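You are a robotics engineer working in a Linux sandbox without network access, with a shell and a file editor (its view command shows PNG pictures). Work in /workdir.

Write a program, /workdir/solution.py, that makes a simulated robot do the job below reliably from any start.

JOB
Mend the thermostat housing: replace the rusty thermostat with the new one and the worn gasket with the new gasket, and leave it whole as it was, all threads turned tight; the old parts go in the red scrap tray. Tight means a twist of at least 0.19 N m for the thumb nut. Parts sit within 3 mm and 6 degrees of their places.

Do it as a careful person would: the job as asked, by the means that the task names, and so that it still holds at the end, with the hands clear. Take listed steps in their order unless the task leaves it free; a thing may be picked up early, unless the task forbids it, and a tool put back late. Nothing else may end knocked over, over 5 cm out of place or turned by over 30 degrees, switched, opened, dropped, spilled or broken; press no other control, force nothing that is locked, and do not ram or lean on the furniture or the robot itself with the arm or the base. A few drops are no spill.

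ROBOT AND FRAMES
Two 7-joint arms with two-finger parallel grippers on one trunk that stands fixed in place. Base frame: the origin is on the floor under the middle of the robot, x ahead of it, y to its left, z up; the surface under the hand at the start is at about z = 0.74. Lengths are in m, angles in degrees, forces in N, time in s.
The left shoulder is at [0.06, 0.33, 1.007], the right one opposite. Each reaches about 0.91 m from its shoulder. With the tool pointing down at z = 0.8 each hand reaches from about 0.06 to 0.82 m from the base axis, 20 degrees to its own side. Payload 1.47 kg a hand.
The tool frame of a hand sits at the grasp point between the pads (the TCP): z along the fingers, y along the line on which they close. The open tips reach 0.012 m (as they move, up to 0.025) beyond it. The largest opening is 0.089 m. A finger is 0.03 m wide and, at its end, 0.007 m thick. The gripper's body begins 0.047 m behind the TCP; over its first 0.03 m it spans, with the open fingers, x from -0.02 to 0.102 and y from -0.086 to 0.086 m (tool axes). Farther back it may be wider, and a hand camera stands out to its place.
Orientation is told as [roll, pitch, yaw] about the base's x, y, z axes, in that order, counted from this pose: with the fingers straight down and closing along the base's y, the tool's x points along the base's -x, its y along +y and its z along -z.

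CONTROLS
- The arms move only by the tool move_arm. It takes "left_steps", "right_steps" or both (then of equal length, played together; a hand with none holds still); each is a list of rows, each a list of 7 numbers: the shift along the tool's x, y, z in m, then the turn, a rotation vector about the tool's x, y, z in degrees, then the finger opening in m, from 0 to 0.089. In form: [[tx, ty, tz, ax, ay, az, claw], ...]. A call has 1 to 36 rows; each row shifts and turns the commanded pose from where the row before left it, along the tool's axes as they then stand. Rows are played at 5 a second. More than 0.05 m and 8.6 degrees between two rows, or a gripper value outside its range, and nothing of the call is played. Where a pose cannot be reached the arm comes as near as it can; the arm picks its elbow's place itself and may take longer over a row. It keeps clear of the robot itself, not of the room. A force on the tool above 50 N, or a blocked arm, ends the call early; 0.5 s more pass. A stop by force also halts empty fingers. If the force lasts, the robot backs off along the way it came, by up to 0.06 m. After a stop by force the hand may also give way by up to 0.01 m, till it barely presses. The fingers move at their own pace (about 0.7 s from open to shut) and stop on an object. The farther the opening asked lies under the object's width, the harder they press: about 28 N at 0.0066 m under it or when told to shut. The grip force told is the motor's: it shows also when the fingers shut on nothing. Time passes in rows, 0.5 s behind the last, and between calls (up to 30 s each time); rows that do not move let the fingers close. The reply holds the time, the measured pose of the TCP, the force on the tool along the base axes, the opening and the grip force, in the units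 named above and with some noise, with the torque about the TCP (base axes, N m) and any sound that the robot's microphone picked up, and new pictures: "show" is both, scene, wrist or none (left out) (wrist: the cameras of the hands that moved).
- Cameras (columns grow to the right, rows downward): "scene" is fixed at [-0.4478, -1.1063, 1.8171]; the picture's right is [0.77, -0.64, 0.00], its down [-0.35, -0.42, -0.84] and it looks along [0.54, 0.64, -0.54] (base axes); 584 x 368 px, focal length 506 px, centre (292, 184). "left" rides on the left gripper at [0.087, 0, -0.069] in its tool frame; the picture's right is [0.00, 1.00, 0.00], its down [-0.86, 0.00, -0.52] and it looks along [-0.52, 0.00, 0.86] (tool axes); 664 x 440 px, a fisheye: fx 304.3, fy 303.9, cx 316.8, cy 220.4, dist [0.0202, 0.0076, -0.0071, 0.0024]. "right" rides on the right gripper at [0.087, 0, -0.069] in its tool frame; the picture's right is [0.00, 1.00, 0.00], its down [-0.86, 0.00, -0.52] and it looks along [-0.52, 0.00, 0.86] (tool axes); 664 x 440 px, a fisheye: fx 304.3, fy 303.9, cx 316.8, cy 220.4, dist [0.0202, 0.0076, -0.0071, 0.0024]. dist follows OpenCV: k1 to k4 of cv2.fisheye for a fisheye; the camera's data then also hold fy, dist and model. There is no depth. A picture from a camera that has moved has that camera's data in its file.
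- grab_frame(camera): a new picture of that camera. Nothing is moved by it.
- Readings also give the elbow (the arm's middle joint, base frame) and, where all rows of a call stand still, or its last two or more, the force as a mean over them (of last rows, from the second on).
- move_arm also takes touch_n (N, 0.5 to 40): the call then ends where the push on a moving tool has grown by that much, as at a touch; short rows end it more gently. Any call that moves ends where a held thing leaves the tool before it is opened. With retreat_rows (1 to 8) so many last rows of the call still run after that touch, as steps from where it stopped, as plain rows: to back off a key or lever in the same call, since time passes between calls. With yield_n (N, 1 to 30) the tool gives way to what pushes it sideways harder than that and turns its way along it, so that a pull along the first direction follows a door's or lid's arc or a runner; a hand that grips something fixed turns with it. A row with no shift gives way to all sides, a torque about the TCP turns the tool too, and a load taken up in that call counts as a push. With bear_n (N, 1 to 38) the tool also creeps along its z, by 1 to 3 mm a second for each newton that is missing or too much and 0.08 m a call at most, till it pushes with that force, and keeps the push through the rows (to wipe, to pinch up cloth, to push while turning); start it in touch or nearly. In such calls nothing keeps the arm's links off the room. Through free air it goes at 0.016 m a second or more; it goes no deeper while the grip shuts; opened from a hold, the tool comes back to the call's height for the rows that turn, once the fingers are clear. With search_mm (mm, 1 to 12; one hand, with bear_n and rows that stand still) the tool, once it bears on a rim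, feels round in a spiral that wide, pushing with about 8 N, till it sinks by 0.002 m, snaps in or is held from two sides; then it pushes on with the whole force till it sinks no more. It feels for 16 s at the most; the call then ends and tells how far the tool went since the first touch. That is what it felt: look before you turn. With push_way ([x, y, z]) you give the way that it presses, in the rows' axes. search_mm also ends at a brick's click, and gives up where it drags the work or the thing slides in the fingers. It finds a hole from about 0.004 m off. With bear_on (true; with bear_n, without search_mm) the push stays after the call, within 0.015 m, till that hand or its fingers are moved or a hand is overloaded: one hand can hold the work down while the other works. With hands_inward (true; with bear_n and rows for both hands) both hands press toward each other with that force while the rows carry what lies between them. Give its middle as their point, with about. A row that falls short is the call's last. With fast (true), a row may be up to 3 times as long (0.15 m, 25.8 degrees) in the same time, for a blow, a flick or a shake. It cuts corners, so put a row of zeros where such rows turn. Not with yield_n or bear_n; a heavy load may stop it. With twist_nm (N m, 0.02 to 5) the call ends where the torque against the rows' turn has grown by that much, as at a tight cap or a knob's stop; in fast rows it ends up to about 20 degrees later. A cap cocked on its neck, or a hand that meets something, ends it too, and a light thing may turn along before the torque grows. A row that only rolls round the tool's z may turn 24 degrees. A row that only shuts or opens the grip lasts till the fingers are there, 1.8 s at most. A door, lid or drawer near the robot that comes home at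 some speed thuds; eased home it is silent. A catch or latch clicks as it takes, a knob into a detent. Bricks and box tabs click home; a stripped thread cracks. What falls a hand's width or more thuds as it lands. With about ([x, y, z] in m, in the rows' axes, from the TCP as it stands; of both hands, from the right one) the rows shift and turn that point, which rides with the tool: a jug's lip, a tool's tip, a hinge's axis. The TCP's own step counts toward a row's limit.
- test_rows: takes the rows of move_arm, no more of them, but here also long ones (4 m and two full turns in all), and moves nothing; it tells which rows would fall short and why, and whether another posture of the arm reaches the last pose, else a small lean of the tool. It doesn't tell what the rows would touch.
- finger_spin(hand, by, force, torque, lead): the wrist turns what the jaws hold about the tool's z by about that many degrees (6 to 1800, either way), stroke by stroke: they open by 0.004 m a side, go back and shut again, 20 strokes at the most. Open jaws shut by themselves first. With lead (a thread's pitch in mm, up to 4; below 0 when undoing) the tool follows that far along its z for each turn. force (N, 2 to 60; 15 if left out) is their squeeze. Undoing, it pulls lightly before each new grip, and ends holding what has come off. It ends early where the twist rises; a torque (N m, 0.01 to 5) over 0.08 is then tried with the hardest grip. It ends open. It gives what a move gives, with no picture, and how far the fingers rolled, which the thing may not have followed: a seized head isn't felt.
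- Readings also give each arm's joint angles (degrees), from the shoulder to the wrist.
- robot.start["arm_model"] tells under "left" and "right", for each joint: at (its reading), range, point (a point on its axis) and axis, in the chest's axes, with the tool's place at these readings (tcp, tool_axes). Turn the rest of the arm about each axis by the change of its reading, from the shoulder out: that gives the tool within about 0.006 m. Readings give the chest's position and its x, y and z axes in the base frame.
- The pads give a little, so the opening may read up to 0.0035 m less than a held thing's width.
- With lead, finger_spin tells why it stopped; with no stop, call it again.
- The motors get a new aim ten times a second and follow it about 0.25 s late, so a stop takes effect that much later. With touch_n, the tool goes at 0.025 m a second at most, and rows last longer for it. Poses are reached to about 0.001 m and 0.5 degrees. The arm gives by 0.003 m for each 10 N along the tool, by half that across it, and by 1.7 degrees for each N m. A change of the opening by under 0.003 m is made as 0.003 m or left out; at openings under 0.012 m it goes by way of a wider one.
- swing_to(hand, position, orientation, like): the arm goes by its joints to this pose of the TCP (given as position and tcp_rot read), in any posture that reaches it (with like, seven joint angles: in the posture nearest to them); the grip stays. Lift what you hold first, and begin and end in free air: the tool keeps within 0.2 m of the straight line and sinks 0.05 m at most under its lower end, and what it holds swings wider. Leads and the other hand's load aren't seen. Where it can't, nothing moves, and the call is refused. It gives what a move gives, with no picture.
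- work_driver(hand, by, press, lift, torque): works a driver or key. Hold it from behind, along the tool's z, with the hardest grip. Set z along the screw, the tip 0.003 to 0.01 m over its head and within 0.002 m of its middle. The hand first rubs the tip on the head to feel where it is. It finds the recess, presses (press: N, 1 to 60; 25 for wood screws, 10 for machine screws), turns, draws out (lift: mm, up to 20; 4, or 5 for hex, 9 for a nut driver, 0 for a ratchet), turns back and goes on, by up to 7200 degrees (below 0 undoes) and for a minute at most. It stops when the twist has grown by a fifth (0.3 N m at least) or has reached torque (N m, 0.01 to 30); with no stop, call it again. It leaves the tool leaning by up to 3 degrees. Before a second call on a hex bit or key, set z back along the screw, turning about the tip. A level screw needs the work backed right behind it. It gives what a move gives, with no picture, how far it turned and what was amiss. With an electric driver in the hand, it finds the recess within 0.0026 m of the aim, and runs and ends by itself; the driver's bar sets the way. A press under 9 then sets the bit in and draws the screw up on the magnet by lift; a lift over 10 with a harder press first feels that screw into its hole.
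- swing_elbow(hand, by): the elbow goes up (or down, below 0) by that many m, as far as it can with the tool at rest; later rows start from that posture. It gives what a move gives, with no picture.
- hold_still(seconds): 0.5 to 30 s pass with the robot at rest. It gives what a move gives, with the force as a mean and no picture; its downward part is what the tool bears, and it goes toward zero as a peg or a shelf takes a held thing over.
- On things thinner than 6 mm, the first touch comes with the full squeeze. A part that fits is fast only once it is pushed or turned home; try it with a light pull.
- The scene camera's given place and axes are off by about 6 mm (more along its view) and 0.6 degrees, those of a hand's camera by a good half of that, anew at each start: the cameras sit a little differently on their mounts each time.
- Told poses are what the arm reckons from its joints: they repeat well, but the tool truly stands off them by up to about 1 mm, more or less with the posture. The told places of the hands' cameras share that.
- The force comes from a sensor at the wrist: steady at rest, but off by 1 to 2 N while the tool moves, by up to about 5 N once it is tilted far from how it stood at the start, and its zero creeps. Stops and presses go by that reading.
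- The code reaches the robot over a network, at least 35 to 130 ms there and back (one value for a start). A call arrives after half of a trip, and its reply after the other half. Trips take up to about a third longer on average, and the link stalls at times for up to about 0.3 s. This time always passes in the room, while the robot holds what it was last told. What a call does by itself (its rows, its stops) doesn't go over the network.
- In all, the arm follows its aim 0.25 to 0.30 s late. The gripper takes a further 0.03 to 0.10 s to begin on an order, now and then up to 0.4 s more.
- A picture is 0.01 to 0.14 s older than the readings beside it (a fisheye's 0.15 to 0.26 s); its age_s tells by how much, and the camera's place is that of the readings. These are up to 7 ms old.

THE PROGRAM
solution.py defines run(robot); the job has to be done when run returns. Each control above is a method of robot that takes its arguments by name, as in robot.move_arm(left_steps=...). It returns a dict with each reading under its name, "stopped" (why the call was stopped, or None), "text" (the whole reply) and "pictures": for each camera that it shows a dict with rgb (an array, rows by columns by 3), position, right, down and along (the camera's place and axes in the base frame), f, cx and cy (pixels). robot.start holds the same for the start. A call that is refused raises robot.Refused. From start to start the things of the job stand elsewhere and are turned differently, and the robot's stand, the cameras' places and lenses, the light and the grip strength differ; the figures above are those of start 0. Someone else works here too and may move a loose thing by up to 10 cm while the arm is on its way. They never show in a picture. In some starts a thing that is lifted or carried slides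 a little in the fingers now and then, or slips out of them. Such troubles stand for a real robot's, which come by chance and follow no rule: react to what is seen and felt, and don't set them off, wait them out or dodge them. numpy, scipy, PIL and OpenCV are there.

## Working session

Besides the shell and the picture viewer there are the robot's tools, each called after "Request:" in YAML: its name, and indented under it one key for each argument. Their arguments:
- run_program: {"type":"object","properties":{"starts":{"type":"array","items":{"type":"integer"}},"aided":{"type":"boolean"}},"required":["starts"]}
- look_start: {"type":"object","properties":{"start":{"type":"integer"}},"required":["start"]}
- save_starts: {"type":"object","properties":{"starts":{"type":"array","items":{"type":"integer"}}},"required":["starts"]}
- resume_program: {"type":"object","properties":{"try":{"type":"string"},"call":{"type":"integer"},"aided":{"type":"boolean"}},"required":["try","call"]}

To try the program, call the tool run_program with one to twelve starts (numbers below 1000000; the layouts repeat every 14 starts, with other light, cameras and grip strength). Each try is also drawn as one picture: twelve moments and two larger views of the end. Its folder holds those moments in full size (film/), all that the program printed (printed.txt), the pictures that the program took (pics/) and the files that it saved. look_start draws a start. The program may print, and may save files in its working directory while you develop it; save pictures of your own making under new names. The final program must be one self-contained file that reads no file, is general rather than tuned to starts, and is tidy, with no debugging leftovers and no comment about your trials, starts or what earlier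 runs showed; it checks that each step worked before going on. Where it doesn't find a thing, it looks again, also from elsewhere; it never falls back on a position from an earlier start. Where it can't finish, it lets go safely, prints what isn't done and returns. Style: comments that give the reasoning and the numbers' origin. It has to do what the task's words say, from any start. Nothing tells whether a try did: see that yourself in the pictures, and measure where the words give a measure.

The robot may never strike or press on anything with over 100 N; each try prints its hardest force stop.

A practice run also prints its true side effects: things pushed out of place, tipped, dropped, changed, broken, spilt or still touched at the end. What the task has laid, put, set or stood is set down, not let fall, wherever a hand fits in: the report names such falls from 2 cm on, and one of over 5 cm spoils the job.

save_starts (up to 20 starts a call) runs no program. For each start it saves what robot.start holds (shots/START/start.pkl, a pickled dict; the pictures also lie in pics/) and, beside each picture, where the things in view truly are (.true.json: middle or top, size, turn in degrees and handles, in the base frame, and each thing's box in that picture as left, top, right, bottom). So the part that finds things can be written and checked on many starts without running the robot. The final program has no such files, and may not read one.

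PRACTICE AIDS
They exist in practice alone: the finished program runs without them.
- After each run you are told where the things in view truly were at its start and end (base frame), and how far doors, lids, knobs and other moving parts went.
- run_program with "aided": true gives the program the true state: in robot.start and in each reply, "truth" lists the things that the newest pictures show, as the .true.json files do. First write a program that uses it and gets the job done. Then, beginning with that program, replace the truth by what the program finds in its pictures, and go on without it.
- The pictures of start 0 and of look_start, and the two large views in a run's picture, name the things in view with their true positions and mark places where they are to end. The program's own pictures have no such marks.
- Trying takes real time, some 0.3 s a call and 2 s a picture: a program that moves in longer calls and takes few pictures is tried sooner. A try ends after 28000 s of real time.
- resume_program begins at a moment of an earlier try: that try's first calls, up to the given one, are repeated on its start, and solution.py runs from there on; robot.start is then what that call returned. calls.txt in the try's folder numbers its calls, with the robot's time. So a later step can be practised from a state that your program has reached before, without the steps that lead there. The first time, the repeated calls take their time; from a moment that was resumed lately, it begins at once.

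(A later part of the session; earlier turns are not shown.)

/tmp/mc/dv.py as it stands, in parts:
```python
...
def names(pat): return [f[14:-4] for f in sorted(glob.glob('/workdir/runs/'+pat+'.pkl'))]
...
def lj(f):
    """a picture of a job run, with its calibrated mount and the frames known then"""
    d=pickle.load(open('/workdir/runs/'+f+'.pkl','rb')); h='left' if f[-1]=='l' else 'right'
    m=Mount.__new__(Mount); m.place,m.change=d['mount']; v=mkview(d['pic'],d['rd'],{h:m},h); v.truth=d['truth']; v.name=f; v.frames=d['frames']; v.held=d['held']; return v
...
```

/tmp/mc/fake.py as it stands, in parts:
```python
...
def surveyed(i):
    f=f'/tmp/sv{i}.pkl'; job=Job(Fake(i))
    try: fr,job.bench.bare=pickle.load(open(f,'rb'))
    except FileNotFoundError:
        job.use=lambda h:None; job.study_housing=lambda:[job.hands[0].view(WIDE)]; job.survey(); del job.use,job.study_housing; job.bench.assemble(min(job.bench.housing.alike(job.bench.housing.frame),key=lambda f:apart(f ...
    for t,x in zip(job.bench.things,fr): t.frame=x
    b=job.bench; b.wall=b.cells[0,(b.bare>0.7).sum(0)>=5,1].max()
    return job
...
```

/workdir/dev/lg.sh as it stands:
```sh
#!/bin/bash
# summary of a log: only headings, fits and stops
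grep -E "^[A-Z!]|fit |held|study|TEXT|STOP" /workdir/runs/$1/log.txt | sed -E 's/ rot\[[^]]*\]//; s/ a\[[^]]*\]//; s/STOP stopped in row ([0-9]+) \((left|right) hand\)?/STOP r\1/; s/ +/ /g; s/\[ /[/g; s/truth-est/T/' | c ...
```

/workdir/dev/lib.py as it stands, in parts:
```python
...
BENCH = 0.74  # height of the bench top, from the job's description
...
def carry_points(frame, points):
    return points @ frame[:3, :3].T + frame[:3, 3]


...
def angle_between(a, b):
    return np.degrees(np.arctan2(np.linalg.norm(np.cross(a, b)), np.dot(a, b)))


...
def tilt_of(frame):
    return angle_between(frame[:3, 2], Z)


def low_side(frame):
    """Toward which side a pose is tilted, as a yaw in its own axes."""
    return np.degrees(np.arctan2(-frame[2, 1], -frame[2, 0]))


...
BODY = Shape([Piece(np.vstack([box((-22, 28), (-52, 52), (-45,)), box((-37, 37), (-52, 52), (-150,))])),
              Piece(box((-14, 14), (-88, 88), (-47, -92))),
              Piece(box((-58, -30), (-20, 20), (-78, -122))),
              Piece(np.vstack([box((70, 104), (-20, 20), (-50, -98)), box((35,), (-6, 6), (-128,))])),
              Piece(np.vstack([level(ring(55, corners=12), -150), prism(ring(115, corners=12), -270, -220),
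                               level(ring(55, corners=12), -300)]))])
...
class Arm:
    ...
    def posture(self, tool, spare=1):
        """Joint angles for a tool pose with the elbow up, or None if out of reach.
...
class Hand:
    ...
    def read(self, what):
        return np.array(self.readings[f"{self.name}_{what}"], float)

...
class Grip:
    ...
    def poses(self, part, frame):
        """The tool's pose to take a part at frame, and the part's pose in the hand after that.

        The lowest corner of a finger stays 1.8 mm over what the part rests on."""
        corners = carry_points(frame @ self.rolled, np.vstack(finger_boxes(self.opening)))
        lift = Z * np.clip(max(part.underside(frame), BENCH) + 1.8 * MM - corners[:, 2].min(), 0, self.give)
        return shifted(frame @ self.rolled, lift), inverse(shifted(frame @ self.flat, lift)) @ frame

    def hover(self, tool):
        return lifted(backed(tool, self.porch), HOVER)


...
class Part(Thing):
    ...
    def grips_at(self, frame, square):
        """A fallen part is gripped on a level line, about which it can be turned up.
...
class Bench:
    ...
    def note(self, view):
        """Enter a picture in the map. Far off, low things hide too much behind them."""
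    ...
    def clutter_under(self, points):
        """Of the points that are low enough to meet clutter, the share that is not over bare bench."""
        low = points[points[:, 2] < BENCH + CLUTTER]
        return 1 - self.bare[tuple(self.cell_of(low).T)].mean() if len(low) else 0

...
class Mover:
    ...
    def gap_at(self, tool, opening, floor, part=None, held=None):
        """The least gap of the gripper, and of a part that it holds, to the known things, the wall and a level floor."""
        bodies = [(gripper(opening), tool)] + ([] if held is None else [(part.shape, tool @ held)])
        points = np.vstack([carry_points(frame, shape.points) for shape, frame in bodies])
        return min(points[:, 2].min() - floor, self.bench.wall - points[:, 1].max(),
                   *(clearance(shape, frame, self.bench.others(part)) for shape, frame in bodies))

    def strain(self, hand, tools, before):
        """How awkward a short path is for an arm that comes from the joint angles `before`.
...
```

```bash
cd /workdir/dev; ./lg.sh 031_start7 190 | awk '/INJECT right/{n++} n>=2' | head -95 | cut -c1-175
```

```text
INJECT right thumb nut
 TEXT heard: thud
!!! Mishap set_down it slipped out of the fingers
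FREE_HAND
FIND right thumb nut
 fit right thumb nut s0.42 [582.1 -40.9 755.2] yaw -0.0 tilt 0.0 | T [-1.1 -5.1 -3.2] yaw 77 tilt 79
 fit right thumb nut s0.74 [580. -44.6 756. ] yaw -44.7 tilt 82.7 | T [1. -1.4 -4. ] yaw 77 tilt 79
 fit right thumb nut s0.33 [577.8 -40.7 755.3] yaw -0.0 tilt 0.0 | T [3.2 -5.3 -3.3] yaw 77 tilt 79
 fit right thumb nut s0.75 [581.6 -45.4 753.1] yaw -51.8 tilt 78.8 | T [-0.6 -0.6 -1.1] yaw 77 tilt 79
PICK right thumb nut ('left', 'waist', 'tool tilt 33', 'goal', array([500., 140., 740.]), 'tilt 0')
 fit right thumb nut s0.62 [581.5 -45.8 753. ] yaw -29.6 tilt 78.8 | T [-0.5 -0.2 -1. ] yaw 77 tilt 79
 fit right thumb nut s0.65 [581.8 -45.1 752.4] yaw -29.6 tilt 78.8 | T [-0.8 -0.9 -0.4] yaw 77 tilt 79
 189 407.8 l 9r d[22.2 -0. 39.1] touch_n=5 -> [572. -65.4 793.8] w40.3 F[0.4 -0.2 1.4] T-0.01 J7 -31 STOP r9: the force on the tool changed by as much as was asked; the c
!!! Mishap pick something is in the way of the fingers
FREE_HAND
FIND right thumb nut
 fit right thumb nut s0.33 [580. -52.6 755.2] yaw 0.0 tilt 0.0 | T [1. 6.6 -3.2] yaw 77 tilt 79
 fit right thumb nut s0.73 [581.7 -45.2 756.2] yaw -27.4 tilt 82.7 | T [-0.7 -0.8 -4.2] yaw 77 tilt 79
 fit right thumb nut s0.33 [577.5 -41.1 755.2] yaw -0.0 tilt 0.0 | T [3.5 -4.9 -3.2] yaw 77 tilt 79
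 fit right thumb nut s0.75 [581.5 -45.4 753.4] yaw -56.1 tilt 78.6 | T [-0.5 -0.6 -1.4] yaw 77 tilt 79
PICK right thumb nut ('right', 'waist', 'tool tilt 30', 'goal', array([500., 140., 740.]), 'tilt 0')
PARK
 study right [1.2 -1.58 -3.4 0.11 0.21 -0.31] [645.6 170.2 782.7] yaw -0.0 tilt 0.1 | T [-0.6 -0.2 27.3] yaw 0 tilt 0
 fit right thumb nut s0.30 [581.7 -46.3 753.4] yaw -56.1 tilt 78.6 | T [-0.7 0.3 -1.4] yaw 77 tilt 79
 fit right thumb nut s0.52 [581.7 -47.5 752.8] yaw -56.1 tilt 78.6 | T [-0.7 1.5 -0.8] yaw 77 tilt 79
 212 470.0 r 9r d[22.5 0.1 38.9] touch_n=5 -> [579. -66.5 800.4] w39.5 F[-1.3 -0.9 1.4] T-0.16 J7 77 STOP r7: the force on the tool changed by as much as was asked; the 
!!! Mishap pick something is in the way of the fingers
FREE_HAND
FIND right thumb nut
 fit right thumb nut s0.34 [581.6 -34. 755.3] yaw 0.0 tilt 0.0 | T [-0.6 -12. -3.3] yaw 77 tilt 79
 fit right thumb nut s0.69 [581.3 -46.1 752.3] yaw -27.1 tilt 79.7 | T [-0.3 0.1 -0.3] yaw 77 tilt 79
 fit right thumb nut s0.29 [583.5 -39.9 755.2] yaw 0.0 tilt 0.0 | T [-2.5 -6.1 -3.2] yaw 77 tilt 79
 fit right thumb nut s0.65 [581.5 -46.1 751.5] yaw -40.5 tilt 81.6 | T [-0.5 0.1 0.5] yaw 77 tilt 79
PICK right thumb nut ('right', 'waist', 'tool tilt 33', 'goal', array([470., -60., 740.]), 'tilt 0')
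 fit right thumb nut s0.55 [581.7 -45.6 751.5] yaw -110.6 tilt 81.6 | T [-0.7 -0.4 0.5] yaw 77 tilt 79
 fit right thumb nut s0.56 [581.7 -45. 751.1] yaw -110.6 tilt 81.6 | T [-0.7 -1. 0.9] yaw 77 tilt 79
 230 515.9 r 9r d[22.2 -0. 39.2] touch_n=5 -> [589.6 -66. 805.7] w39.9 F[-0.5 0.3 0.1] T-0.10 J7 92 STOP r7: the force on the tool changed by as much as was asked; the 
!!! Mishap pick something is in the way of the fingers
FREE_HAND
FIND right thumb nut
 fit right thumb nut s0.36 [583.3 -40.1 755.2] yaw 0.0 tilt 0.0 | T [-2.3 -5.9 -3.2] yaw 77 tilt 79
 fit right thumb nut s0.68 [581.2 -46. 752.3] yaw -33.2 tilt 79.2 | T [-0.2 -0. -0.3] yaw 77 tilt 79
 fit right thumb nut s0.27 [583.2 -40. 755.2] yaw -0.0 tilt 0.0 | T [-2.2 -6. -3.2] yaw 77 tilt 79
 fit right thumb nut s0.65 [581.3 -45.7 751.5] yaw -30.1 tilt 81.7 | T [-0.3 -0.3 0.5] yaw 77 tilt 79
PICK right thumb nut ('right', 'waist', 'tool tilt 20', 'goal', array([470., -60., 740.]), 'tilt 0')
 fit right thumb nut s0.61 [581.8 -45.3 751.5] yaw -30.1 tilt 81.7 | T [-0.8 -0.7 0.5] yaw 77 tilt 79
 fit right thumb nut s0.64 [581.9 -44.7 751. ] yaw -30.1 tilt 81.7 | T [-0.9 -1.3 1. ] yaw 77 tilt 79
 248 562.5 r 9r d[15.4 0. 42.3] touch_n=5 -> [579.8 -61.4 799.9] w39.9 F[-1.4 -0.4 1.1] T-0.07 J7 96 STOP r8: the force on the tool changed by as much as was asked; the 
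!!! Mishap pick something is in the way of the fingers
FREE_HAND
FIND right thumb nut
 fit right thumb nut s0.39 [755. -224.7 755.3] yaw 0.0 tilt 0.0 | T [-174. 178.7 -3.3] yaw 77 tilt 79
 fit right thumb nut s0.70 [581.2 -45.9 752.6] yaw -56.2 tilt 77.8 | T [-0.2 -0.1 -0.6] yaw 77 tilt 79
 fit right thumb nut s0.27 [583.3 -39.5 755.2] yaw 0.0 tilt 0.0 | T [-2.3 -6.5 -3.2] yaw 77 tilt 79
 fit right thumb nut s0.62 [581.2 -45.6 751.3] yaw -40.3 tilt 81.8 | T [-0.2 -0.4 0.7] yaw 77 tilt 79
PICK right thumb nut ('right', 'waist', 'tool tilt 25', 'goal', array([470., -60., 740.]), 'tilt 0')
 fit right thumb nut s0.61 [581.4 -45.2 751.3] yaw -114.1 tilt 81.8 | T [-0.4 -0.8 0.7] yaw 77 tilt 79
 fit right thumb nut s0.60 [581.4 -44.9 750.9] yaw -114.1 tilt 81.8 | T [-0.4 -1.1 1.1] yaw 77 tilt 79
 266 610.9 r 9r d[15.3 -0.1 42.3] touch_n=5 -> [591.4 -63.8 805.2] w39.5 F[-1.1 -0.9 1.4] T-0.08 J7 103 STOP r7: the force on the tool changed by as much as was asked; the 
!!! Mishap pick something is in the way of the fingers
FREE_HAND
FIND right thumb nut
 fit right thumb nut s0.35 [581.3 -34.7 755.3] yaw -0.0 tilt 0.0 | T [-0.3 -11.3 -3.3] yaw 77 tilt 79
 fit right thumb nut s0.70 [581.4 -46.4 751.1] yaw -42.8 tilt 80.9 | T [-0.4 0.4 0.9] yaw 77 tilt 79
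 fit right thumb nut s0.30 [583.1 -40.2 755.2] yaw -0.0 tilt 0.0 | T [-2.1 -5.8 -3.2] yaw 77 tilt 79
 fit right thumb nut s0.62 [581.3 -45.8 751.1] yaw -114.5 tilt 82.9 | T [-0.3 -0.2 0.9] yaw 77 tilt 79
PICK right thumb nut ('left', 'waist', 'tool tilt 24', 'goal', array([480., 150., 740.]), 'tilt 0')
PARK
 fit right thumb nut s0.67 [581.6 -45.1 751.1] yaw -36.1 tilt 82.9 | T [-0.6 -0.9 0.9] yaw 77 tilt 79
 fit right thumb nut s0.71 [581.9 -44.2 750.5] yaw -36.1 tilt 82.9 | T [-0.9 -1.8 1.5] yaw 77 tilt 79
 285 659.8 l 9r d[15.2 0. 42.3] touch_n=5 -> [570.6 -60.8 793.2] w39.9 F[0.2 0.3 0.5] T-0.02 J7 -32 STOP r9: the force on the tool changed by as much as was asked; the c
!!! Mishap pick something is in the way of the fingers
FREE_HAND
FIND right thumb nut
 fit right thumb nut s0.38 [579.7 -41.6 755.2] yaw 0.0 tilt 0.0 | T [1.3 -4.4 -3.2] yaw 77 tilt 79
 fit right thumb nut s0.73 [581.8 -45. 755.6] yaw -21.2 tilt 82.7 | T [-0.8 -1. -3.6] yaw 77 tilt 79
 fit right thumb nut s0.31 [577.9 -40.7 755.4] yaw 0.0 tilt 0.0 | T [3.1 -5.3 -3.4] yaw 77 tilt 79
 fit right thumb nut s0.75 [581.5 -45.5 753.3] yaw -60.2 tilt 78.5 | T [-0.5 -0.5 -1.3] yaw 77 tilt 79
PICK right thumb nut ('left', 'waist', 'tool tilt 34', 'goal', array([500., 140., 740.]), 'tilt 0')
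 fit right thumb nut s0.69 [580.7 -46.8 753.2] yaw -22.1 tilt 78.5 | T [0.3 0.8 -1.2] yaw 77 tilt 79
 fit right thumb nut s0.74 [581. -46. 752.5] yaw -22.1 tilt 78.5 | T [-0. 0. -0.5] yaw 77 tilt 79
 304 708.6 l 5r d[3.1 -0. 9.5] touch_n=3 -> [566.5 -62. 785.5] w40.3 F[0.3 0.6 1.1] T0.00 J7 -9 STOP r3: the force on the tool changed by as much as was asked; the c
!!! Mishap pick something is in the way of the fingers
FREE_HAND
FIND right thumb nut
 fit right thumb nut s0.36 [582.8 -32.7 755.3] yaw -0.0 tilt 0.0 | T [-1.8 -13.3 -3.3] yaw 77 tilt 79
 fit right thumb nut s0.73 [581.7 -45.2 755.7] yaw -46.3 tilt 82.7 | T [-0.7 -0.8 -3.7] yaw 77 tilt 79
 fit right thumb nut s0.30 [578.6 -55.7 755.3] yaw 0.0 tilt 0.0 | T [2.4 9.7 -3.3] yaw 77 tilt 79
 fit right thumb nut s0.76 [581.4 -45.5 753.3] yaw -36.8 tilt 79.0 | T [-0.4 -0.5 -1.3] yaw 77 tilt 79
PICK right thumb nut ('right', 'waist', 'tool tilt 34', 'goal', array([500., 140., 740.]), 'tilt 0')
PARK
 fit right thumb nut s0.54 [582.1 -47.4 753.3] yaw -142.6 tilt 79.0 | T [-1.1 1.4 -1.3] yaw 77 tilt 79
 fit right thumb nut s0.58 [581.9 -47.1 752.9] yaw -142.6 tilt 79.0 | T [-0.9 1.1 -0.9] yaw 77 tilt 79
 323 763.5 r 9r d[14.2 -0.2 42.7] touch_n=5 -> [603.2 -68.6 807.6] w39.5 F[-0.5 -0.3 0.5] T-0.08 J7 111 STOP r7: the force on the tool changed by as much as was asked; the 
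!!! Mishap pick something is in the way of the fingers
```

```bash
cd /workdir/dev; ./lg.sh 031_start6 190 | awk '/INJECT water/{n++} n>=1' | head -110 | cut -c1-175
```

```text
INJECT water outlet
!!! Mishap set_down it slipped out of the fingers
FREE_HAND
FIND water outlet
 fit water outlet s0.18 [525.6 283.9 788.1] yaw -144.0 tilt 0.0 | T [-14.6 -15.9 -25.1] yaw 39 tilt 115
 fit water outlet s0.48 [510.7 267.1 760.9] yaw -179.7 tilt 113.8 | T [0.3 0.9 2.1] yaw 39 tilt 115
 fit water outlet s0.15 [504.7 261.3 788. ] yaw 4.6 tilt 0.0 | T [6.3 6.7 -25. ] yaw 39 tilt 115
 fit water outlet s0.64 [511.7 267.8 761.7] yaw -179.4 tilt 114.4 | T [-0.7 0.2 1.3] yaw 39 tilt 115
STAND_UP water outlet
PICK water outlet ('left', 'pinch 34', 'tool tilt 5', 'goal', array([472., 504., 778.]), 'tilt 117')
 fit water outlet s0.39 [511.3 268. 761.7] yaw -179.3 tilt 114.4 | T [-0.3 0. 1.3] yaw 39 tilt 115
 fit water outlet s0.39 [511.3 267.9 761.3] yaw -179.3 tilt 114.4 | T [-0.3 0.1 1.7] yaw 39 tilt 115
 184 406.5 l 10r d[0. -0. 30.] touch_n=5 -> [494.8 252. 793. ] w44.0 F[-0.4 0. 1.1] T-0.01 J7 46 STOP r9: the force on the tool changed by as much as was asked; the c
!!! Mishap pick something is in the way of the fingers
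FREE_HAND
FIND water outlet
 fit water outlet s0.17 [513.2 288.8 788. ] yaw -36.2 tilt 0.0 | T [-2.2 -20.8 -25. ] yaw 39 tilt 115
 fit water outlet s0.52 [511.1 267.3 760.9] yaw -179.2 tilt 114.0 | T [-0.1 0.7 2.1] yaw 39 tilt 115
 fit water outlet s0.19 [523.6 288.1 787.9] yaw -104.9 tilt 0.0 | T [-12.6 -20.1 -24.9] yaw 39 tilt 115
 fit water outlet s0.63 [511.5 267.9 761.5] yaw -179.3 tilt 114.4 | T [-0.5 0.1 1.5] yaw 39 tilt 115
PICK water outlet ('left', 'pinch 34', 'tool tilt 5', 'goal', array([502., 514., 778.]), 'tilt 117')
 fit water outlet s0.49 [511.6 267.7 761.5] yaw 179.7 tilt 114.4 | T [-0.6 0.3 1.5] yaw 39 tilt 115
 fit water outlet s0.53 [511.9 267.6 761.1] yaw 178.3 tilt 114.4 | T [-0.9 0.4 1.9] yaw 39 tilt 115
 202 474.4 l 10r d[-0. 0. 30.] touch_n=5 -> [491. 250.3 792.6] w44.0 F[-0.8 0.4 0.7] T0.00 J7 -132 STOP r9: the force on the tool changed by as much as was asked; the c
!!! Mishap pick something is in the way of the fingers
FREE_HAND
FIND water outlet
 fit water outlet s0.17 [542.7 284.7 788. ] yaw 82.1 tilt 0.0 | T [-31.7 -16.7 -25. ] yaw 39 tilt 115
 fit water outlet s0.52 [511. 267.5 761.2] yaw -178.5 tilt 114.2 | T [0. 0.5 1.8] yaw 39 tilt 115
 fit water outlet s0.15 [521.4 274.9 788. ] yaw -160.1 tilt 0.0 | T [-10.4 -6.9 -25. ] yaw 39 tilt 115
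 fit water outlet s0.60 [511.5 267.9 761.4] yaw -179.5 tilt 114.4 | T [-0.5 0.1 1.6] yaw 39 tilt 115
PICK water outlet ('left', 'pinch 34', 'tool tilt 5', 'goal', array([472., 504., 778.]), 'tilt 117')
 fit water outlet s0.39 [511.4 267.7 761.4] yaw -179.4 tilt 114.4 | T [-0.4 0.3 1.6] yaw 39 tilt 115
 fit water outlet s0.39 [511.4 267.7 761.4] yaw -179.4 tilt 114.4 | T [-0.4 0.3 1.6] yaw 39 tilt 115
SET_DOWN water outlet
 fit water outlet s0.16 [469.2 460.3 815.9] yaw -136.4 tilt 116.5 | T [-1.2 0.7 0.1] yaw 82 tilt 117
 fit water outlet s0.42 [468.2 460.5 815.4] yaw -133.7 tilt 116.8 | T [-0.2 0.5 0.6] yaw 82 tilt 117
 held [72.2 -22.9 7.1] [-0.6 -0.2 -3.8] nominal [73.4 -18.6 7.1]
 228 554.5 l 10r d[-0.2 1.7 13.9] touch_n=2.5 -> [462.8 428.3 784.1] w33.5 F[-0.6 0.1 -2. ] T-0.01 J7 59 STOP r6: the force on the tool changed by as much as was asked; the c
FIND water outlet
 fit water outlet s0.20 [490.4 480.3 788.1] yaw 72.7 tilt 0.0 | T [-20.4 -20.3 -25.1] yaw 80 tilt 115
 fit water outlet s0.51 [469.9 460.1 760.7] yaw -137.2 tilt 114.7 | T [0.1 -0.1 2.3] yaw 80 tilt 115
 fit water outlet s0.16 [461.3 486.4 788. ] yaw -63.3 tilt 0.0 | T [8.7 -26.4 -25. ] yaw 80 tilt 115
 fit water outlet s0.55 [470.1 460.2 761.9] yaw -139.1 tilt 114.2 | T [-0.1 -0.2 1.1] yaw 80 tilt 115
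PICK water outlet ('left', 'pinch 34', 'tool tilt 5', 'goal', array([483., 190., 778.]), 'tilt 117')
 fit water outlet s0.41 [470.2 460.4 761.8] yaw -138.6 tilt 114.2 | T [-0.2 -0.4 1.2] yaw 80 tilt 115
 fit water outlet s0.41 [470.3 460.4 761.7] yaw -138.6 tilt 114.2 | T [-0.3 -0.4 1.3] yaw 80 tilt 115
INJECT water outlet
 251 647.6 l 20r d[-0.7 -7. -78.7] touch_n=15 -> [471. 441.7 849.1] w20.4 F[-0.7 0.2 0.2] T0.02 J7 58 STOP r12: the held thing left the tool; the commanded pose is now the
!!! Mishap pick it slipped out of the fingers
FREE_HAND
FIND water outlet
 fit water outlet s0.21 [287.8 577.6 788. ] yaw 25.1 tilt 0.0 | T [182.2 -116.6 -25. ] yaw 66 tilt 115
 fit water outlet s0.50 [470. 460.9 760.5] yaw -150.6 tilt 114.5 | T [0. 0.1 2.5] yaw 66 tilt 115
 fit water outlet s0.16 [495.9 480.3 788. ] yaw -127.0 tilt 0.0 | T [-25.9 -19.3 -25. ] yaw 66 tilt 115
 fit water outlet s0.58 [470.4 461.3 761.7] yaw -151.9 tilt 114.4 | T [-0.4 -0.3 1.3] yaw 66 tilt 115
PICK water outlet ('left', 'pinch 34', 'tool tilt 6', 'goal', array([484., 178., 778.]), 'tilt 117')
 fit water outlet s0.32 [469.7 461.2 761.6] yaw -151.7 tilt 114.4 | T [0.3 -0.2 1.4] yaw 66 tilt 115
 fit water outlet s0.32 [469.6 461.2 761.5] yaw -151.8 tilt 114.4 | T [0.4 -0.2 1.5] yaw 66 tilt 115
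 fit water outlet s0.19 [490.9 504.7 787.9] yaw -128.2 tilt 0.0 | T [-20.9 -43.7 -24.9] yaw 66 tilt 115
!!! Mishap pick the water outlet is not where it was
FREE_HAND
FIND water outlet
 fit water outlet s0.23 [287.7 609.1 788. ] yaw 25.5 tilt 0.0 | T [182.3 -148.1 -25. ] yaw 66 tilt 115
 fit water outlet s0.50 [470. 460.9 760.9] yaw -151.0 tilt 114.4 | T [0. 0.1 2.1] yaw 66 tilt 115
 fit water outlet s0.16 [492.4 482.4 788. ] yaw -125.2 tilt 0.0 | T [-22.4 -21.4 -25. ] yaw 66 tilt 115
 fit water outlet s0.59 [470.3 461.3 761.9] yaw -152.1 tilt 114.3 | T [-0.3 -0.3 1.1] yaw 66 tilt 115
PICK water outlet ('left', 'pinch 34', 'tool tilt 5', 'goal', array([484., 178., 778.]), 'tilt 117')
 fit water outlet s0.36 [469.9 461.2 761.9] yaw -151.9 tilt 114.3 | T [0.1 -0.2 1.1] yaw 66 tilt 115
 fit water outlet s0.37 [469.9 461.1 761.7] yaw -151.9 tilt 114.3 | T [0.1 -0.1 1.3] yaw 66 tilt 115
 fit water outlet s0.17 [483.3 486.9 788. ] yaw 73.4 tilt 0.0 | T [-13.3 -25.9 -25. ] yaw 66 tilt 115
!!! Mishap pick the water outlet is not where it was
FREE_HAND
FIND water outlet
 fit water outlet s0.26 [280.2 617.6 788. ] yaw -154.4 tilt 0.0 | T [189.8 -156.6 -25. ] yaw 66 tilt 115
 fit water outlet s0.48 [470. 461.1 760.7] yaw -150.8 tilt 114.5 | T [0. -0.1 2.3] yaw 66 tilt 115
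 fit water outlet s0.15 [473.6 479.5 788. ] yaw -128.0 tilt 0.0 | T [-3.6 -18.5 -25. ] yaw 66 tilt 115
 fit water outlet s0.60 [470.5 461.1 761.4] yaw -152.0 tilt 114.3 | T [-0.5 -0.1 1.6] yaw 66 tilt 115
PICK water outlet ('left', 'pinch 34', 'tool tilt 5', 'goal', array([484., 178., 778.]), 'tilt 117')
 fit water outlet s0.34 [469.9 461.4 761.4] yaw -151.9 tilt 114.3 | T [0.1 -0.4 1.6] yaw 66 tilt 115
 fit water outlet s0.34 [469.9 461.4 761.4] yaw -151.9 tilt 114.3 | T [0.1 -0.4 1.6] yaw 66 tilt 115
 fit water outlet s0.15 [513.3 521.8 788. ] yaw 28.7 tilt 0.0 | T [-43.3 -60.8 -25. ] yaw 66 tilt 115
!!! Mishap pick the water outlet is not where it was
FREE_HAND
FIND water outlet
 fit water outlet s0.22 [287.8 573.6 788. ] yaw 25.0 tilt 0.0 | T [182.2 -112.6 -25. ] yaw 66 tilt 115
 fit water outlet s0.48 [469.8 461.1 761.1] yaw -150.9 tilt 114.4 | T [0.2 -0.1 1.9] yaw 66 tilt 115
 fit water outlet s0.15 [478. 483.8 787.9] yaw -78.2 tilt 0.0 | T [-8. -22.8 -24.9] yaw 66 tilt 115
 fit water outlet s0.61 [470.4 461.2 761.4] yaw -152.1 tilt 114.4 | T [-0.4 -0.2 1.6] yaw 66 tilt 115
PICK water outlet ('left', 'pinch 34', 'tool tilt 5', 'goal', array([479., 201., 778.]), 'tilt 117')
 fit water outlet s0.59 [470.3 461.2 761.4] yaw -153.4 tilt 114.4 | T [-0.3 -0.2 1.6] yaw 66 tilt 115
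 fit water outlet s0.62 [470.3 461.2 761.4] yaw -153.4 tilt 114.4 | T [-0.3 -0.2 1.6] yaw 66 tilt 115
SET_DOWN water outlet
 fit water outlet s0.26 [441. 180.8 815.1] yaw 163.6 tilt 116.8 | T [-1. 1.2 0.9] yaw 22 tilt 117
 fit water outlet s0.42 [439.5 180.7 811.7] yaw 158.7 tilt 110.4 | T [0.5 1.3 4.3] yaw 22 tilt 117
 held [-75.3 18.4 14.6] [0.6 6.7 0.1] nominal [-74.7 18.6 6. ]
 317 965.3 l 10r d[2.2 -1.7 13.7] touch_n=2.5 -> [407.5 169. 778.1] w33.5 F[-0.9 0.1 -2.1] T0.00 J7 -118 STOP r8: the force on the tool changed by as much as was asked; the c
FIND water outlet
 fit water outlet s0.19 [458. 160.9 788. ] yaw 70.5 tilt 0.0 | T [-12. 16.1 -25. ] yaw 21 tilt 115
 fit water outlet s0.52 [445.3 177.2 761.3] yaw -178.9 tilt 114.2 | T [0.7 -0.2 1.7] yaw 21 tilt 115
 fit water outlet s0.15 [452.2 198.2 788.2] yaw -148.8 tilt 0.0 | T [-6.2 -21.2 -25.2] yaw 21 tilt 115
 fit water outlet s0.56 [446.8 177.8 760.5] yaw -175.5 tilt 117.6 | T [-0.8 -0.8 2.5] yaw 21 tilt 115
PICK water outlet ('left', 'waist', 'tool tilt 9', 'goal', array([471., 495., 778.]), 'tilt 117')
 fit water outlet s0.31 [446.5 177.4 760.4] yaw -175.8 tilt 117.6 | T [-0.5 -0.4 2.6] yaw 21 tilt 115
 fit water outlet s0.37 [446.1 176.6 759.8] yaw -175.5 tilt 117.6 | T [-0.1 0.4 3.2] yaw 21 tilt 115
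 fit water outlet s0.30 [465.4 194.2 787.9] yaw 9.8 tilt 0.0 | T [-19.4 -17.2 -24.9] yaw 21 tilt 115
!!! Mishap pick the water outlet is not where it was
FREE_HAND
FIND water outlet
 fit water outlet s0.22 [287.5 110.3 787.9] yaw -25.4 tilt 0.0 | T [158.5 66.7 -24.9] yaw 21 tilt 115
```

```bash
cd /workdir/dev; cat t43.py dv.py t40.py; ./lg.sh 031_start6 190 | awk '/INJECT water/{n++} n>=1' | grep -E "^[A-Z!]" | grep -v -E "FREE|FIND" | head -40 | cut -c1-175; ./lg.sh 031_start3 200 | grep -B14 -A8 "missed"
```

```text
from t40 import *
from fake import *
import io,contextlib
C={1:('water outlet','install'),2:('worn gasket','scrap'),3:('left thumb nut','lay_aside'),9:('water outlet','lay_aside'),10:('water outlet','lay_aside')}
jobs={}
for i in map(int,sys.argv[1:]):
    name,act=C[i]; pairs=[p for n,p in cases() if p[0][0].startswith(f'029_start{i}/')][-1]
    job=surveyed(i); b=job.bench; vs=[lj(p) for p in pairs[0 if i==3 else -1]]
    for t in b.things: t.frame=vs[0].frames[t.name]
    part=next(t for t in b.things if t.name==name)
    for pr in pairs:
        for p in pr: b.note(lj(p))
    part.frame=b.fit_lost(part,vs,np.array(min([t for v in vs for t in tru(v,'thumb nut' if 'nut' in name else name)],key=lambda t:t['centre'][2])['centre']),0.04).frame
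    jobs[i]=job,part,act
exec(open('mc.py').read().split('patch()')[0].split('\n')[-1]); src=open('mc.py').read(); rng=np.random.default_rng(0)
exec(src[src.index('patch()'):src.index('for k in (')])
for i,(job,part,act) in jobs.items():
    LOG.clear(); t0=time.time()
    try: getattr(job,act)(part); r='ok'
    except Exception as e: r='FAIL '+(repr(e) if isinstance(e,Trouble) else traceback.format_exc())
    print(i,r,'%.0fs'%(time.time()-t0)); print('\n'.join(l for l in LOG if 'swing' not in l),flush=True)
import pickle,json,glob,sys,time
from lib import *
import lib
from PIL import Image
np.set_printoptions(suppress=True,precision=3,linewidth=170)
R0=np.diag([-1.,1.,-1.])
def rot(rpy): return Rotation.from_euler('xyz',rpy,degrees=True).as_matrix()@R0
def mkview(pic,rd,mounts,h=None):
    if h is None: h=min(('left','right'),key=lambda h:np.linalg.norm(np.array(rd[h+'_position'])-pic['position']))
    tool=pose(rd[h+'_position'],rot(rd[h+'_tcp_rot']))
    if h not in mounts: mounts[h]=Mount(pic,tool); mounts[h].place=np.array([0.087,0,-0.069])
    v=View(pic,mounts[h],tool,rd[h+'_width']); v.h=h; v.rd=rd
    return v
def lv(f,mounts=None):
    d=pickle.load(open('/workdir/runs/'+f+'.pkl','rb')); v=mkview(d['pic'],d['rd'],{} if mounts is None else mounts); v.truth=d.get('truth') or d['rd'].get('truth') or json.load(open('/workdir/shots/0/pics/000_scene.true.json'))['things']; v.name=f; return v
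def startviews(i,mounts=None):
    s=pickle.load(open(f'/workdir/shots/{i}/start.pkl','rb')); mounts={} if mounts is None else mounts; out=[]
    for h in('left','right'):
        v=mkview(s['pictures'][h],s,mounts,h); v.truth=json.load(open(f'/workdir/shots/{i}/pics/000_{h}.true.json'))['things']; v.name=f'{i}{h}'; out.append(v)
    return out
def tru(v,name): return [t for t in v.truth if t['name']==name and 'centre' in t]
def overlay(v,items,zoom=3,half=110,centre=None,gain=1.3):
    if centre is None: centre=v.project(carry_points(items[0][1],items[0][0].middle))
    M=np.array([[zoom,0,zoom*(half-centre[0])],[0,zoom,zoom*(half-centre[1])]],float); n=int(2*half*zoom)
    im=cv2.warpAffine(np.clip(v.picture['rgb']*float(gain),0,255).astype(np.uint8),M,(n,n),flags=cv2.INTER_CUBIC)
    for k,(sh,fr) in enumerate(items):
        eye=v.camera()[:3,3]; e=sh.seen_from(carry_points(inverse(fr),eye)); P=carry_points(fr,e.point); ok=np.ones(len(P),bool)
        for s2,f2 in items:
            if f2 is not fr: ok&=~s2.hides(carry_points(inverse(f2),P),carry_points(inverse(f2),eye))
        uv=v.project(P[ok]); c=sample(v.clear,uv)>0.5 if len(uv) else []
        for (x,y),r,cl in zip(uv@M[:,:2].T+M[:,2],e.rim[ok],c):
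            if abs(x)<5000 and abs(y)<5000: cv2.circle(im,(int(x*16),int(y*16)),14,((255,255,0) if r else (255,0,255)) if cl else (255,0,0),-1,cv2.LINE_AA,4)
    cv2.putText(im,getattr(v,'name',''),(5,15),0,0.5,(255,255,255),1)
    return im
def sheet(ims,cols,f='/tmp/a.png'):
    h=max(i.shape[0] for i in ims);w=max(i.shape[1] for i in ims); rows=(len(ims)+cols-1)//cols
    M=np.zeros((rows*h,cols*w,3),np.uint8)
    for k,im in enumerate(ims): M[k//cols*h:k//cols*h+im.shape[0],k%cols*w:k%cols*w+im.shape[1]]=im if im.ndim==3 else im[...,None]
    Image.fromarray(M).save(f)
def hpose(v):
    t=tru(v,'worn gasket')[0]['centre']; return pose([t[0],t[1],BENCH])
def up(fr,z,y=0): return fr@pose([0,y*MM,z*MM])
def closed(H): return [(gasket_shape('rust'),up(H,64)),(OUTLET,up(H,68)),(NUT,up(H,78,54)),(NUT,up(H,78,-54))]

def cal(st):
    MC=pickle.load(open('/workdir/dev/mounts.pkl','rb')); out={}
    for h in('left','right'):
        m=Mount.__new__(Mount); m.place=np.array([0.087,0,-0.069]); m.change=MC[st][h].copy(); out[h]=m
    return out
def lc(f): return lv(f,cal(int(f.split('/')[0].split('start')[1])))
def names(pat): return [f[14:-4] for f in sorted(glob.glob('/workdir/runs/'+pat+'.pkl'))]
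def alltruth(i):
    T={}
    for c in('scene','left','right'):
        for t in json.load(open(f'/workdir/shots/{i}/pics/000_{c}.true.json'))['things']:
            if 'centre' in t or 'top' in t: T[t['name']]=t
    for n in names(f'01[23]_start{i%14}/*'):
        for t in pickle.load(open('/workdir/runs/'+n+'.pkl','rb'))['truth'] or []:
            if 'centre' in t or 'top' in t: T.setdefault(t['name'],t)
    return T
def calibrated_start(i):
    out=[]
    for v in startviews(i):
        align_camera(View(v.picture,v.mount,v.tool,None)); u=View(v.picture,v.mount,v.tool,0.089); u.name=v.name; u.truth=v.truth; u.h=v.h; out.append(u)
    return out
def lj(f):
    """a picture of a job run, with its calibrated mount and the frames known then"""
    d=pickle.load(open('/workdir/runs/'+f+'.pkl','rb')); h='left' if f[-1]=='l' else 'right'
    m=Mount.__new__(Mount); m.place,m.change=d['mount']; v=mkview(d['pic'],d['rd'],{h:m},h); v.truth=d['truth']; v.name=f; v.frames=d['frames']; v.held=d['held']; return v
def benchof(v):
    b=Bench()
    for t in b.things: t.frame=v.frames.get(t.name)
    b.by={t.name:t for t in b.things}; return b
"""t40.py part nparts [filter]: replay the searches for lost parts"""
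from dv import *
import re,os
def cases():
    out=[]
    for f in sorted(glob.glob('/workdir/runs/02[1-9]_start*/log.txt')+glob.glob('/workdir/runs/0[3-9]*_start*/log.txt')):
        L=open(f).read().split('\n'); run=f.split('/')[-2]
        for i,l in enumerate(L):
            if l.startswith('FIND ') and l[5:] not in('housing','leaflet','scrap tray'):
                j=next(j for j in range(i+1,len(L)) if re.match(r'(PICK|STAND_UP|END|CHECK|!!!|FREE|FIND)',L[j]))
                pairs=[];cur=[]
                for x in L[i:j]:
                    if 'show=wrist' in x: w=x.split(); cur.append('%s/%03d%s'%(run,int(w[0]),w[2]))
                    elif 'fit ' in x and cur: pairs.append(cur); cur=[]
                out.append((l[5:],pairs))
    return out
def aim(v,z):
    t=v.tool; return t[:3,3]+t[:3,2]*(z-t[2,3])/t[2,2]
if __name__=='__main__':
  for k,(name,pairs) in enumerate(cases()):
    if k%int(sys.argv[2])!=int(sys.argv[1]) or (sys.argv[3:] and not any(a in pairs[0][0]+name for a in sys.argv[3:])): continue
    res=[];t0=time.time()
    for pr in pairs[:4]:
        vs=[lj(p) for p in pr]; b=benchof(vs[0]); part=b.by[name]; part.frame=None
        ts=[t for v in vs for t in tru(v,'thumb nut' if 'nut' in name else name)]
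        far=vs[0].tool[2,3]>0.94 and abs(np.linalg.norm(aim(vs[0],BENCH)-vs[0].tool[:3,3])-0.22)<0.004
        mid=aim(vs[0],BENCH+0.02*(not far))
        fit=b.fit_lost(part,vs,mid,0.22 if far else 0.04)
        if fit.frame is None: res.append('none'); continue
        c=carry_points(fit.frame,part.shape.middle); t=min(ts,key=lambda t:np.linalg.norm(c-t['centre']),default=None)
        e=np.linalg.norm(c-t['centre'])*1e3 if t else -1; a=tilt_of(fit.frame)-t['tilt'] if t else 0
        res.append('%s s%.2f e%4.1f a%4.0f%s'%('F' if far else 'N',fit.score,e,a,' BAD' if e>6 or abs(a)>15 else '    '))
    print('%-20s %-17s'%(pairs[0][0],name),' | '.join(res),'%.0fs'%(time.time()-t0),flush=True)
INJECT water outlet
!!! Mishap set_down it slipped out of the fingers
STAND_UP water outlet
PICK water outlet ('left', 'pinch 34', 'tool tilt 5', 'goal', array([472., 504., 778.]), 'tilt 117')
!!! Mishap pick something is in the way of the fingers
PICK water outlet ('left', 'pinch 34', 'tool tilt 5', 'goal', array([502., 514., 778.]), 'tilt 117')
!!! Mishap pick something is in the way of the fingers
PICK water outlet ('left', 'pinch 34', 'tool tilt 5', 'goal', array([472., 504., 778.]), 'tilt 117')
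SET_DOWN water outlet
PICK water outlet ('left', 'pinch 34', 'tool tilt 5', 'goal', array([483., 190., 778.]), 'tilt 117')
INJECT water outlet
!!! Mishap pick it slipped out of the fingers
PICK water outlet ('left', 'pinch 34', 'tool tilt 6', 'goal', array([484., 178., 778.]), 'tilt 117')
!!! Mishap pick the water outlet is not where it was
PICK water outlet ('left', 'pinch 34', 'tool tilt 5', 'goal', array([484., 178., 778.]), 'tilt 117')
!!! Mishap pick the water outlet is not where it was
PICK water outlet ('left', 'pinch 34', 'tool tilt 5', 'goal', array([484., 178., 778.]), 'tilt 117')
!!! Mishap pick the water outlet is not where it was
PICK water outlet ('left', 'pinch 34', 'tool tilt 5', 'goal', array([479., 201., 778.]), 'tilt 117')
SET_DOWN water outlet
PICK water outlet ('left', 'waist', 'tool tilt 9', 'goal', array([471., 495., 778.]), 'tilt 117')
!!! Mishap pick the water outlet is not where it was
PICK water outlet ('left', 'waist', 'tool tilt 10', 'goal', array([501., 505., 778.]), 'tilt 117')
!!! Mishap pick the water outlet is not where it was
PICK water outlet ('left', 'waist', 'tool tilt 10', 'goal', array([515., 449., 778.]), 'tilt 117')
SET_DOWN water outlet
PICK water outlet ('left', 'waist', 'tool tilt 32', 'goal', array([811., 181., 753.]), 'tilt 20')
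SET_DOWN water outlet
!!! Mishap set_down the water outlet is not where it was
PICK worn gasket ('left', 0, 'tool tilt 0', 'goal', array([740., 426., 744.]), 'tilt 0')
INJECT worn gasket
!!! Mishap pick it slipped out of the fingers
PICK worn gasket ('left', 0, 'tool tilt 0', 'goal', array([740., 426., 744.]), 'tilt 0')
SET_DOWN worn gasket
PICK rusty thermostat ('left', 1, 'tool tilt 10', 'goal', array([761., 527., 744.]), 'tilt 0')
SET_DOWN rusty thermostat
PICK new thermostat ('left', 0, 'tool tilt 0', 'goal', array([645., 171., 774.]), 'tilt 0')
INSERT new thermostat
LINE_UP new thermostat
PICK new gasket ('right', 0, 'tool tilt 8', 'goal', array([450., 160., 740.]), 'tilt 0')
 fit water outlet s0.91 [549.9 -30.2 895.2] yaw -0.1 tilt 0.3 | T [-0.9 0.2 -2.2] yaw 0 tilt 0
 fit water outlet s0.91 [549.9 -30.5 895.3] yaw 0.1 tilt 0.6 | T [-0.9 0.5 -2.3] yaw 0 tilt 0
 held [3.5 0.3 63.9] [-0.1 0.3 0. ] nominal [3. 0. 65.]
LINE_UP water outlet
 fit water outlet s0.88 [550.2 -30.1 879.4] yaw -0.1 tilt 0.4 | T [-1.2 0.1 -1.4] yaw 0 tilt 0
 fit water outlet s0.89 [550.2 -30.3 879.4] yaw 0.1 tilt 0.6 | T [-1.2 0.3 -1.4] yaw 0 tilt 0
 held [3.6 0.4 63.8] [-0.2 0.3 -0.1] nominal [3. 0. 65.]
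 fit housing s0.67 [546.6 -29.8 783.1] yaw -0.1 tilt 0.1 | T [46.4 264.8 -33.1] yaw 144 tilt 0
 274 544.0 r 22r d[0.2 0. 26. ] touch_n=3 -> [550. -30.3 873.3] w34.1 F[0.1 0.2 -1.6] T-0.05 J7 -147 STOP r21: the force on the tool changed by as much as was asked; the
 fit water outlet s0.52 [551.1 -29.9 856.3] yaw -0.6 tilt 0.1 | T [-1.1 -0.1 -1.3] yaw 0 tilt 0
 fit water outlet s0.53 [550.9 -29.8 856.7] yaw -0.6 tilt 0.1 | T [-0.9 -0.2 -1.7] yaw 0 tilt 0
PICK left thumb nut ('right', 0, 'tool tilt 0', 'goal', array([547., 24., 818.]), 'tilt 0')
 fit left thumb nut s0.77 [410.9 90.4 755.3] yaw 15.0 tilt 0.0 | T [-1.9 -0.4 0.7] yaw 153 tilt 0
 fit left thumb nut s0.79 [411.2 90.5 754.9] yaw 15.0 tilt 0.0 | T [-2.2 -0.5 1.1] yaw 153 tilt 0
!!! Mishap pick the fingers missed it
FREE_HAND
FIND left thumb nut
PARK
 fit left thumb nut s0.80 [313. 109.3 755. ] yaw -0.0 tilt 0.0 | T [0. -0.3 1. ] yaw 160 tilt 0
 fit left thumb nut s0.80 [312.9 109.4 754.7] yaw -11.3 tilt 0.7 | T [0.1 -0.4 1.3] yaw 160 tilt 0
 fit left thumb nut s0.74 [313.2 108.9 754.9] yaw -0.0 tilt 0.0 | T [-0.2 0.1 1.1] yaw 160 tilt 0
 fit left thumb nut s0.75 [313.2 109. 754.9] yaw -6.3 tilt 0.4 | T [-0.2 0. 1.1] yaw 160 tilt 0
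PICK left thumb nut ('left', 0, 'tool tilt 0', 'goal', array([547., 24., 818.]), 'tilt 0')
```

```bash
cd /workdir/dev; cat mc.py; cat > t46.py <<'E'
from t40 import *
from fake import *
def state(run,i,upto,name):
    job=surveyed(i); b=job.bench
    fs=[n for n in names(run+'/*') if int(n[-4:-1])<=upto]
    for n in fs:
        v=lj(n)
        for t in b.things: t.frame=v.frames[t.name]
        b.note(v)
    part=next(t for t in b.things if t.name==name)
    return job,part,fs
if __name__=='__main__':
    job,part,fs=state('031_start6',6,245,'water outlet'); print(fs[-3:],part.frame)
    b=job.bench; hand=job.hands[0]
    print(tilt_of(part.frame),low_side(part.frame),b.wall)
    for g in part.grips_at(part.frame,False):
        tool=g.poses(part,part.frame)[0]; body=carry_points(tool,BODY.wire)
        print('tilt %.0f'%angle_between(tool[:3,2],-Z),'low %.3f'%(body[:,2].min()-BENCH),'clut %.2f'%b.clutter_under(body),'strain %.2f'%job.strain(hand,[tool,g.hover(tool)],hand.read('joint angles')),'gap %.4f'%job.gap_at(tool,g.opening,BENCH,part),[hand.arm.posture(t) for t in (tool,g.hover(tool))])
E
python3 t46.py
```

```text
"""mc.py seed n : offline recovery trials with fallen or moved parts"""
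from fake import *
import io,contextlib
seed,n=int(sys.argv[1]),int(sys.argv[2]); only=sys.argv[3:] 
for i in range(14): surveyed(i)
patch()
def lose(t): t.true=t.frame; t.frame,t.last=None,t.frame[:3,3]
Thing.lose=lose
def find(s,t):
    f=t.true
    if isinstance(t,Part) and fallen(f):
        tilt,side=min(t.lying+[(0,0)]*isinstance(t,Gasket),key=lambda w:abs(w[0]-tilt_of(f))+abs((w[1]-low_side(f)+180)%360-180)*(t.facets==180)*.2)
        if t.facets==1: side=low_side(f)
        up=f[:3,2]; r=t.resting(tilt,side); yaw=np.degrees(np.arctan2(up[1],up[0])) if tilt<179 else rng.uniform(0,360)
        f=spun(yaw,(*carry_points(f,t.shape.middle)[:2],BENCH))@r
    t.frame=f
    s.use(min(s.hands,key=lambda h:np.linalg.norm(f[:3,3]-h.arm.shoulder)-0.1*(h is s.hand)))
    if not s.look_round(t.middle(),0.1): LOG.append('!! no view')
Mechanic.find=find
Mover.look=lambda s:1
def track(b,t,view,spread=None,about=None):
    if about is not None: t.frame=nudged(t.frame,rng.normal(size=6)*spread*0.7,about)
    elif isinstance(t,Part) and not b.seated(t): t.frame=nudged(t.frame,rng.normal(size=6)*np.array([.001,.001,0,0,0,1.5]),pose(t.middle()))
    return True
Bench.track=track
op=Mechanic.pick
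def pick(s,part,way):
    LOG.append('  grip w%.0f porch %.2f lean %.0f -> %.0f'%(way.grip.width*1e3,way.grip.porch,angle_between((way.source@way.grip.rolled)[:3,2],-Z),angle_between((way.goal@way.grip.rolled)[:3,2],-Z))); LOG.append(' pick %s %s from %s tilt %.0f to %s tilt %.0f'%(part.name,way.hand.name,way.source[:3,3].round(3),tilt_of(way.source),way.goal[:3,3].round(3),tilt_of(way.goal))); return op(s,part,way)
Mechanic.pick=pick
Mechanic.study_housing=lambda s:setattr(s.hand,'housing',s.bench.housing.frame)
for k in ([int(x) for x in only] or range(seed,seed+n)):
    rng=np.random.default_rng(k); i=int(rng.integers(14)); job=surveyed(i); b=job.bench; LOG.clear(); t0=time.time()
    job.hand=job.hands[1]; job.take_over(job.hands[0])
    steps=job.steps()[1:11]; j=int(rng.integers(10)); part=steps[j][1].args[0]
    # the state before that step, without moving
    home=part.middle()
    for w,a in steps[:j]:
        p=a.args[0]
        if 'take' in w: p.frame=next(iter(job.bench_places(p)))[0]
        elif 'scrap' in w: p.frame=b.tray.frame@spun(0,np.array([28 if 'gasket' in w else -70,0,4])*MM)
        else: p.frame=b.seat_of(p)
    a=part.middle(); c={'take':next(iter(job.bench_places(part)))[0][:3,3],'scra':b.tray.middle(),'fit ':b.housing.middle()}[steps[j][0][:4]]
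    for _ in range(200):
        at=a+(c-a)*rng.uniform()*(rng.uniform()<.6)+rng.normal(size=3)*0.05; at[2]=BENCH
        fell=rng.uniform()<(0.15 if isinstance(part,Gasket) else 0.75)
        f=spun(rng.uniform(0,360),at)@(part.resting(*part.lying[rng.integers(len(part.lying))]) if fell else np.eye(4))
        if b.tray.frame is not None and np.all(np.abs(carry_points(inverse(b.tray.frame),at)[:2])<(.11,.075)): f=shifted(f,Z*.004)
        if clearance(part.shape,f,b.others(part))>0 and at[0]>b.housing.middle()[0]-0.28: break
    else: continue
    b.bare[tuple(b.cell_of(carry_points(part.frame,part.shape.wire)).T)]=1
    part.frame=f; part.lose(); out=io.StringIO()
    try:
        with contextlib.redirect_stdout(out): steps[j][1]()
        r='ok'
    except Exception as e: r='FAIL '+(repr(e) if isinstance(e,Trouble) else traceback.format_exc())
    H=b.housing.middle()
    print(k,'L%d'%i,steps[j][0],'at',at[:2].round(2),'rel',(at-H)[:2].round(2),'gap %.0f'%(1e3*clearance(part.shape,f,b.others(part))),'tilt %.0f'%tilt_of(f),r,'picks',sum('pick' in l for l in LOG),'mishaps',out.getvalue().count('\n'),set(l.split(': ')[1] for l in out.getvalue().splitlines()) or '','%.0fs'%(time.time()-t0),[l for l in LOG if '!!' in l][:1] or '',flush=True)
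    if only: print('\n'.join(LOG))
['031_start6/238l', '031_start6/240l', '031_start6/243l'] [[-0.43  -0.903  0.007  0.471]
 [-0.373  0.171 -0.912  0.505]
 [ 0.822 -0.395 -0.41   0.778]
 [ 0.     0.     0.     1.   ]]
114.23567920768463 154.35120511427363 0.8200000000000015
tilt 39 low 0.034 clut 0.00 strain inf gap 0.0018 [None, None]
tilt 39 low 0.019 clut 0.00 strain inf gap 0.0018 [array([ -13.792,    8.364,    0.   ,  147.265, -114.475,   22.457,    2.225]), None]
tilt 32 low 0.039 clut 0.00 strain inf gap 0.0018 [None, None]
tilt 32 low 0.037 clut 0.00 strain inf gap 0.0018 [None, None]
tilt 47 low 0.027 clut 0.00 strain inf gap 0.0014 [None, None]
tilt 47 low 0.000 clut 0.00 strain inf gap 0.0002 [array([  -5.281,   10.116,    0.   ,  148.539, -108.28 ,   36.619,    4.462]), None]
tilt 26 low 0.042 clut 0.00 strain inf gap 0.0018 [None, None]
tilt 26 low 0.042 clut 0.00 strain inf gap 0.0018 [None, None]
tilt 56 low 0.018 clut 0.00 strain inf gap 0.0005 [None, None]
tilt 56 low -0.019 clut 0.00 strain inf gap -0.0188 [array([   2.834,   14.935,    0.   ,  147.292, -102.023,   50.12 ,    7.361]), None]
tilt 23 low 0.043 clut 0.00 strain inf gap 0.0018 [None, None]
tilt 23 low 0.043 clut 0.00 strain inf gap 0.0018 [None, None]
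tilt 26 low 0.042 clut 0.00 strain 0.69 gap 0.0018 [array([-23.547,  10.85 ,   0.   , 142.274,  59.816,  27.448,  -1.103]), array([-27.159,  -0.725,   0.   , 146.748,  48.643,  33.097,   8.204])]
tilt 26 low 0.042 clut 0.00 strain inf gap 0.0018 [None, None]
tilt 36 low 0.027 clut 0.00 strain 0.69 gap 0.0018 [array([-32.399,  17.516,   0.   , 132.566,  51.484,  47.631,  -0.593]), array([-35.449,   7.718,   0.   , 135.942,  45.84 ,  53.124,   4.237])]
tilt 36 low 0.036 clut 0.00 strain inf gap 0.0018 [None, None]
```

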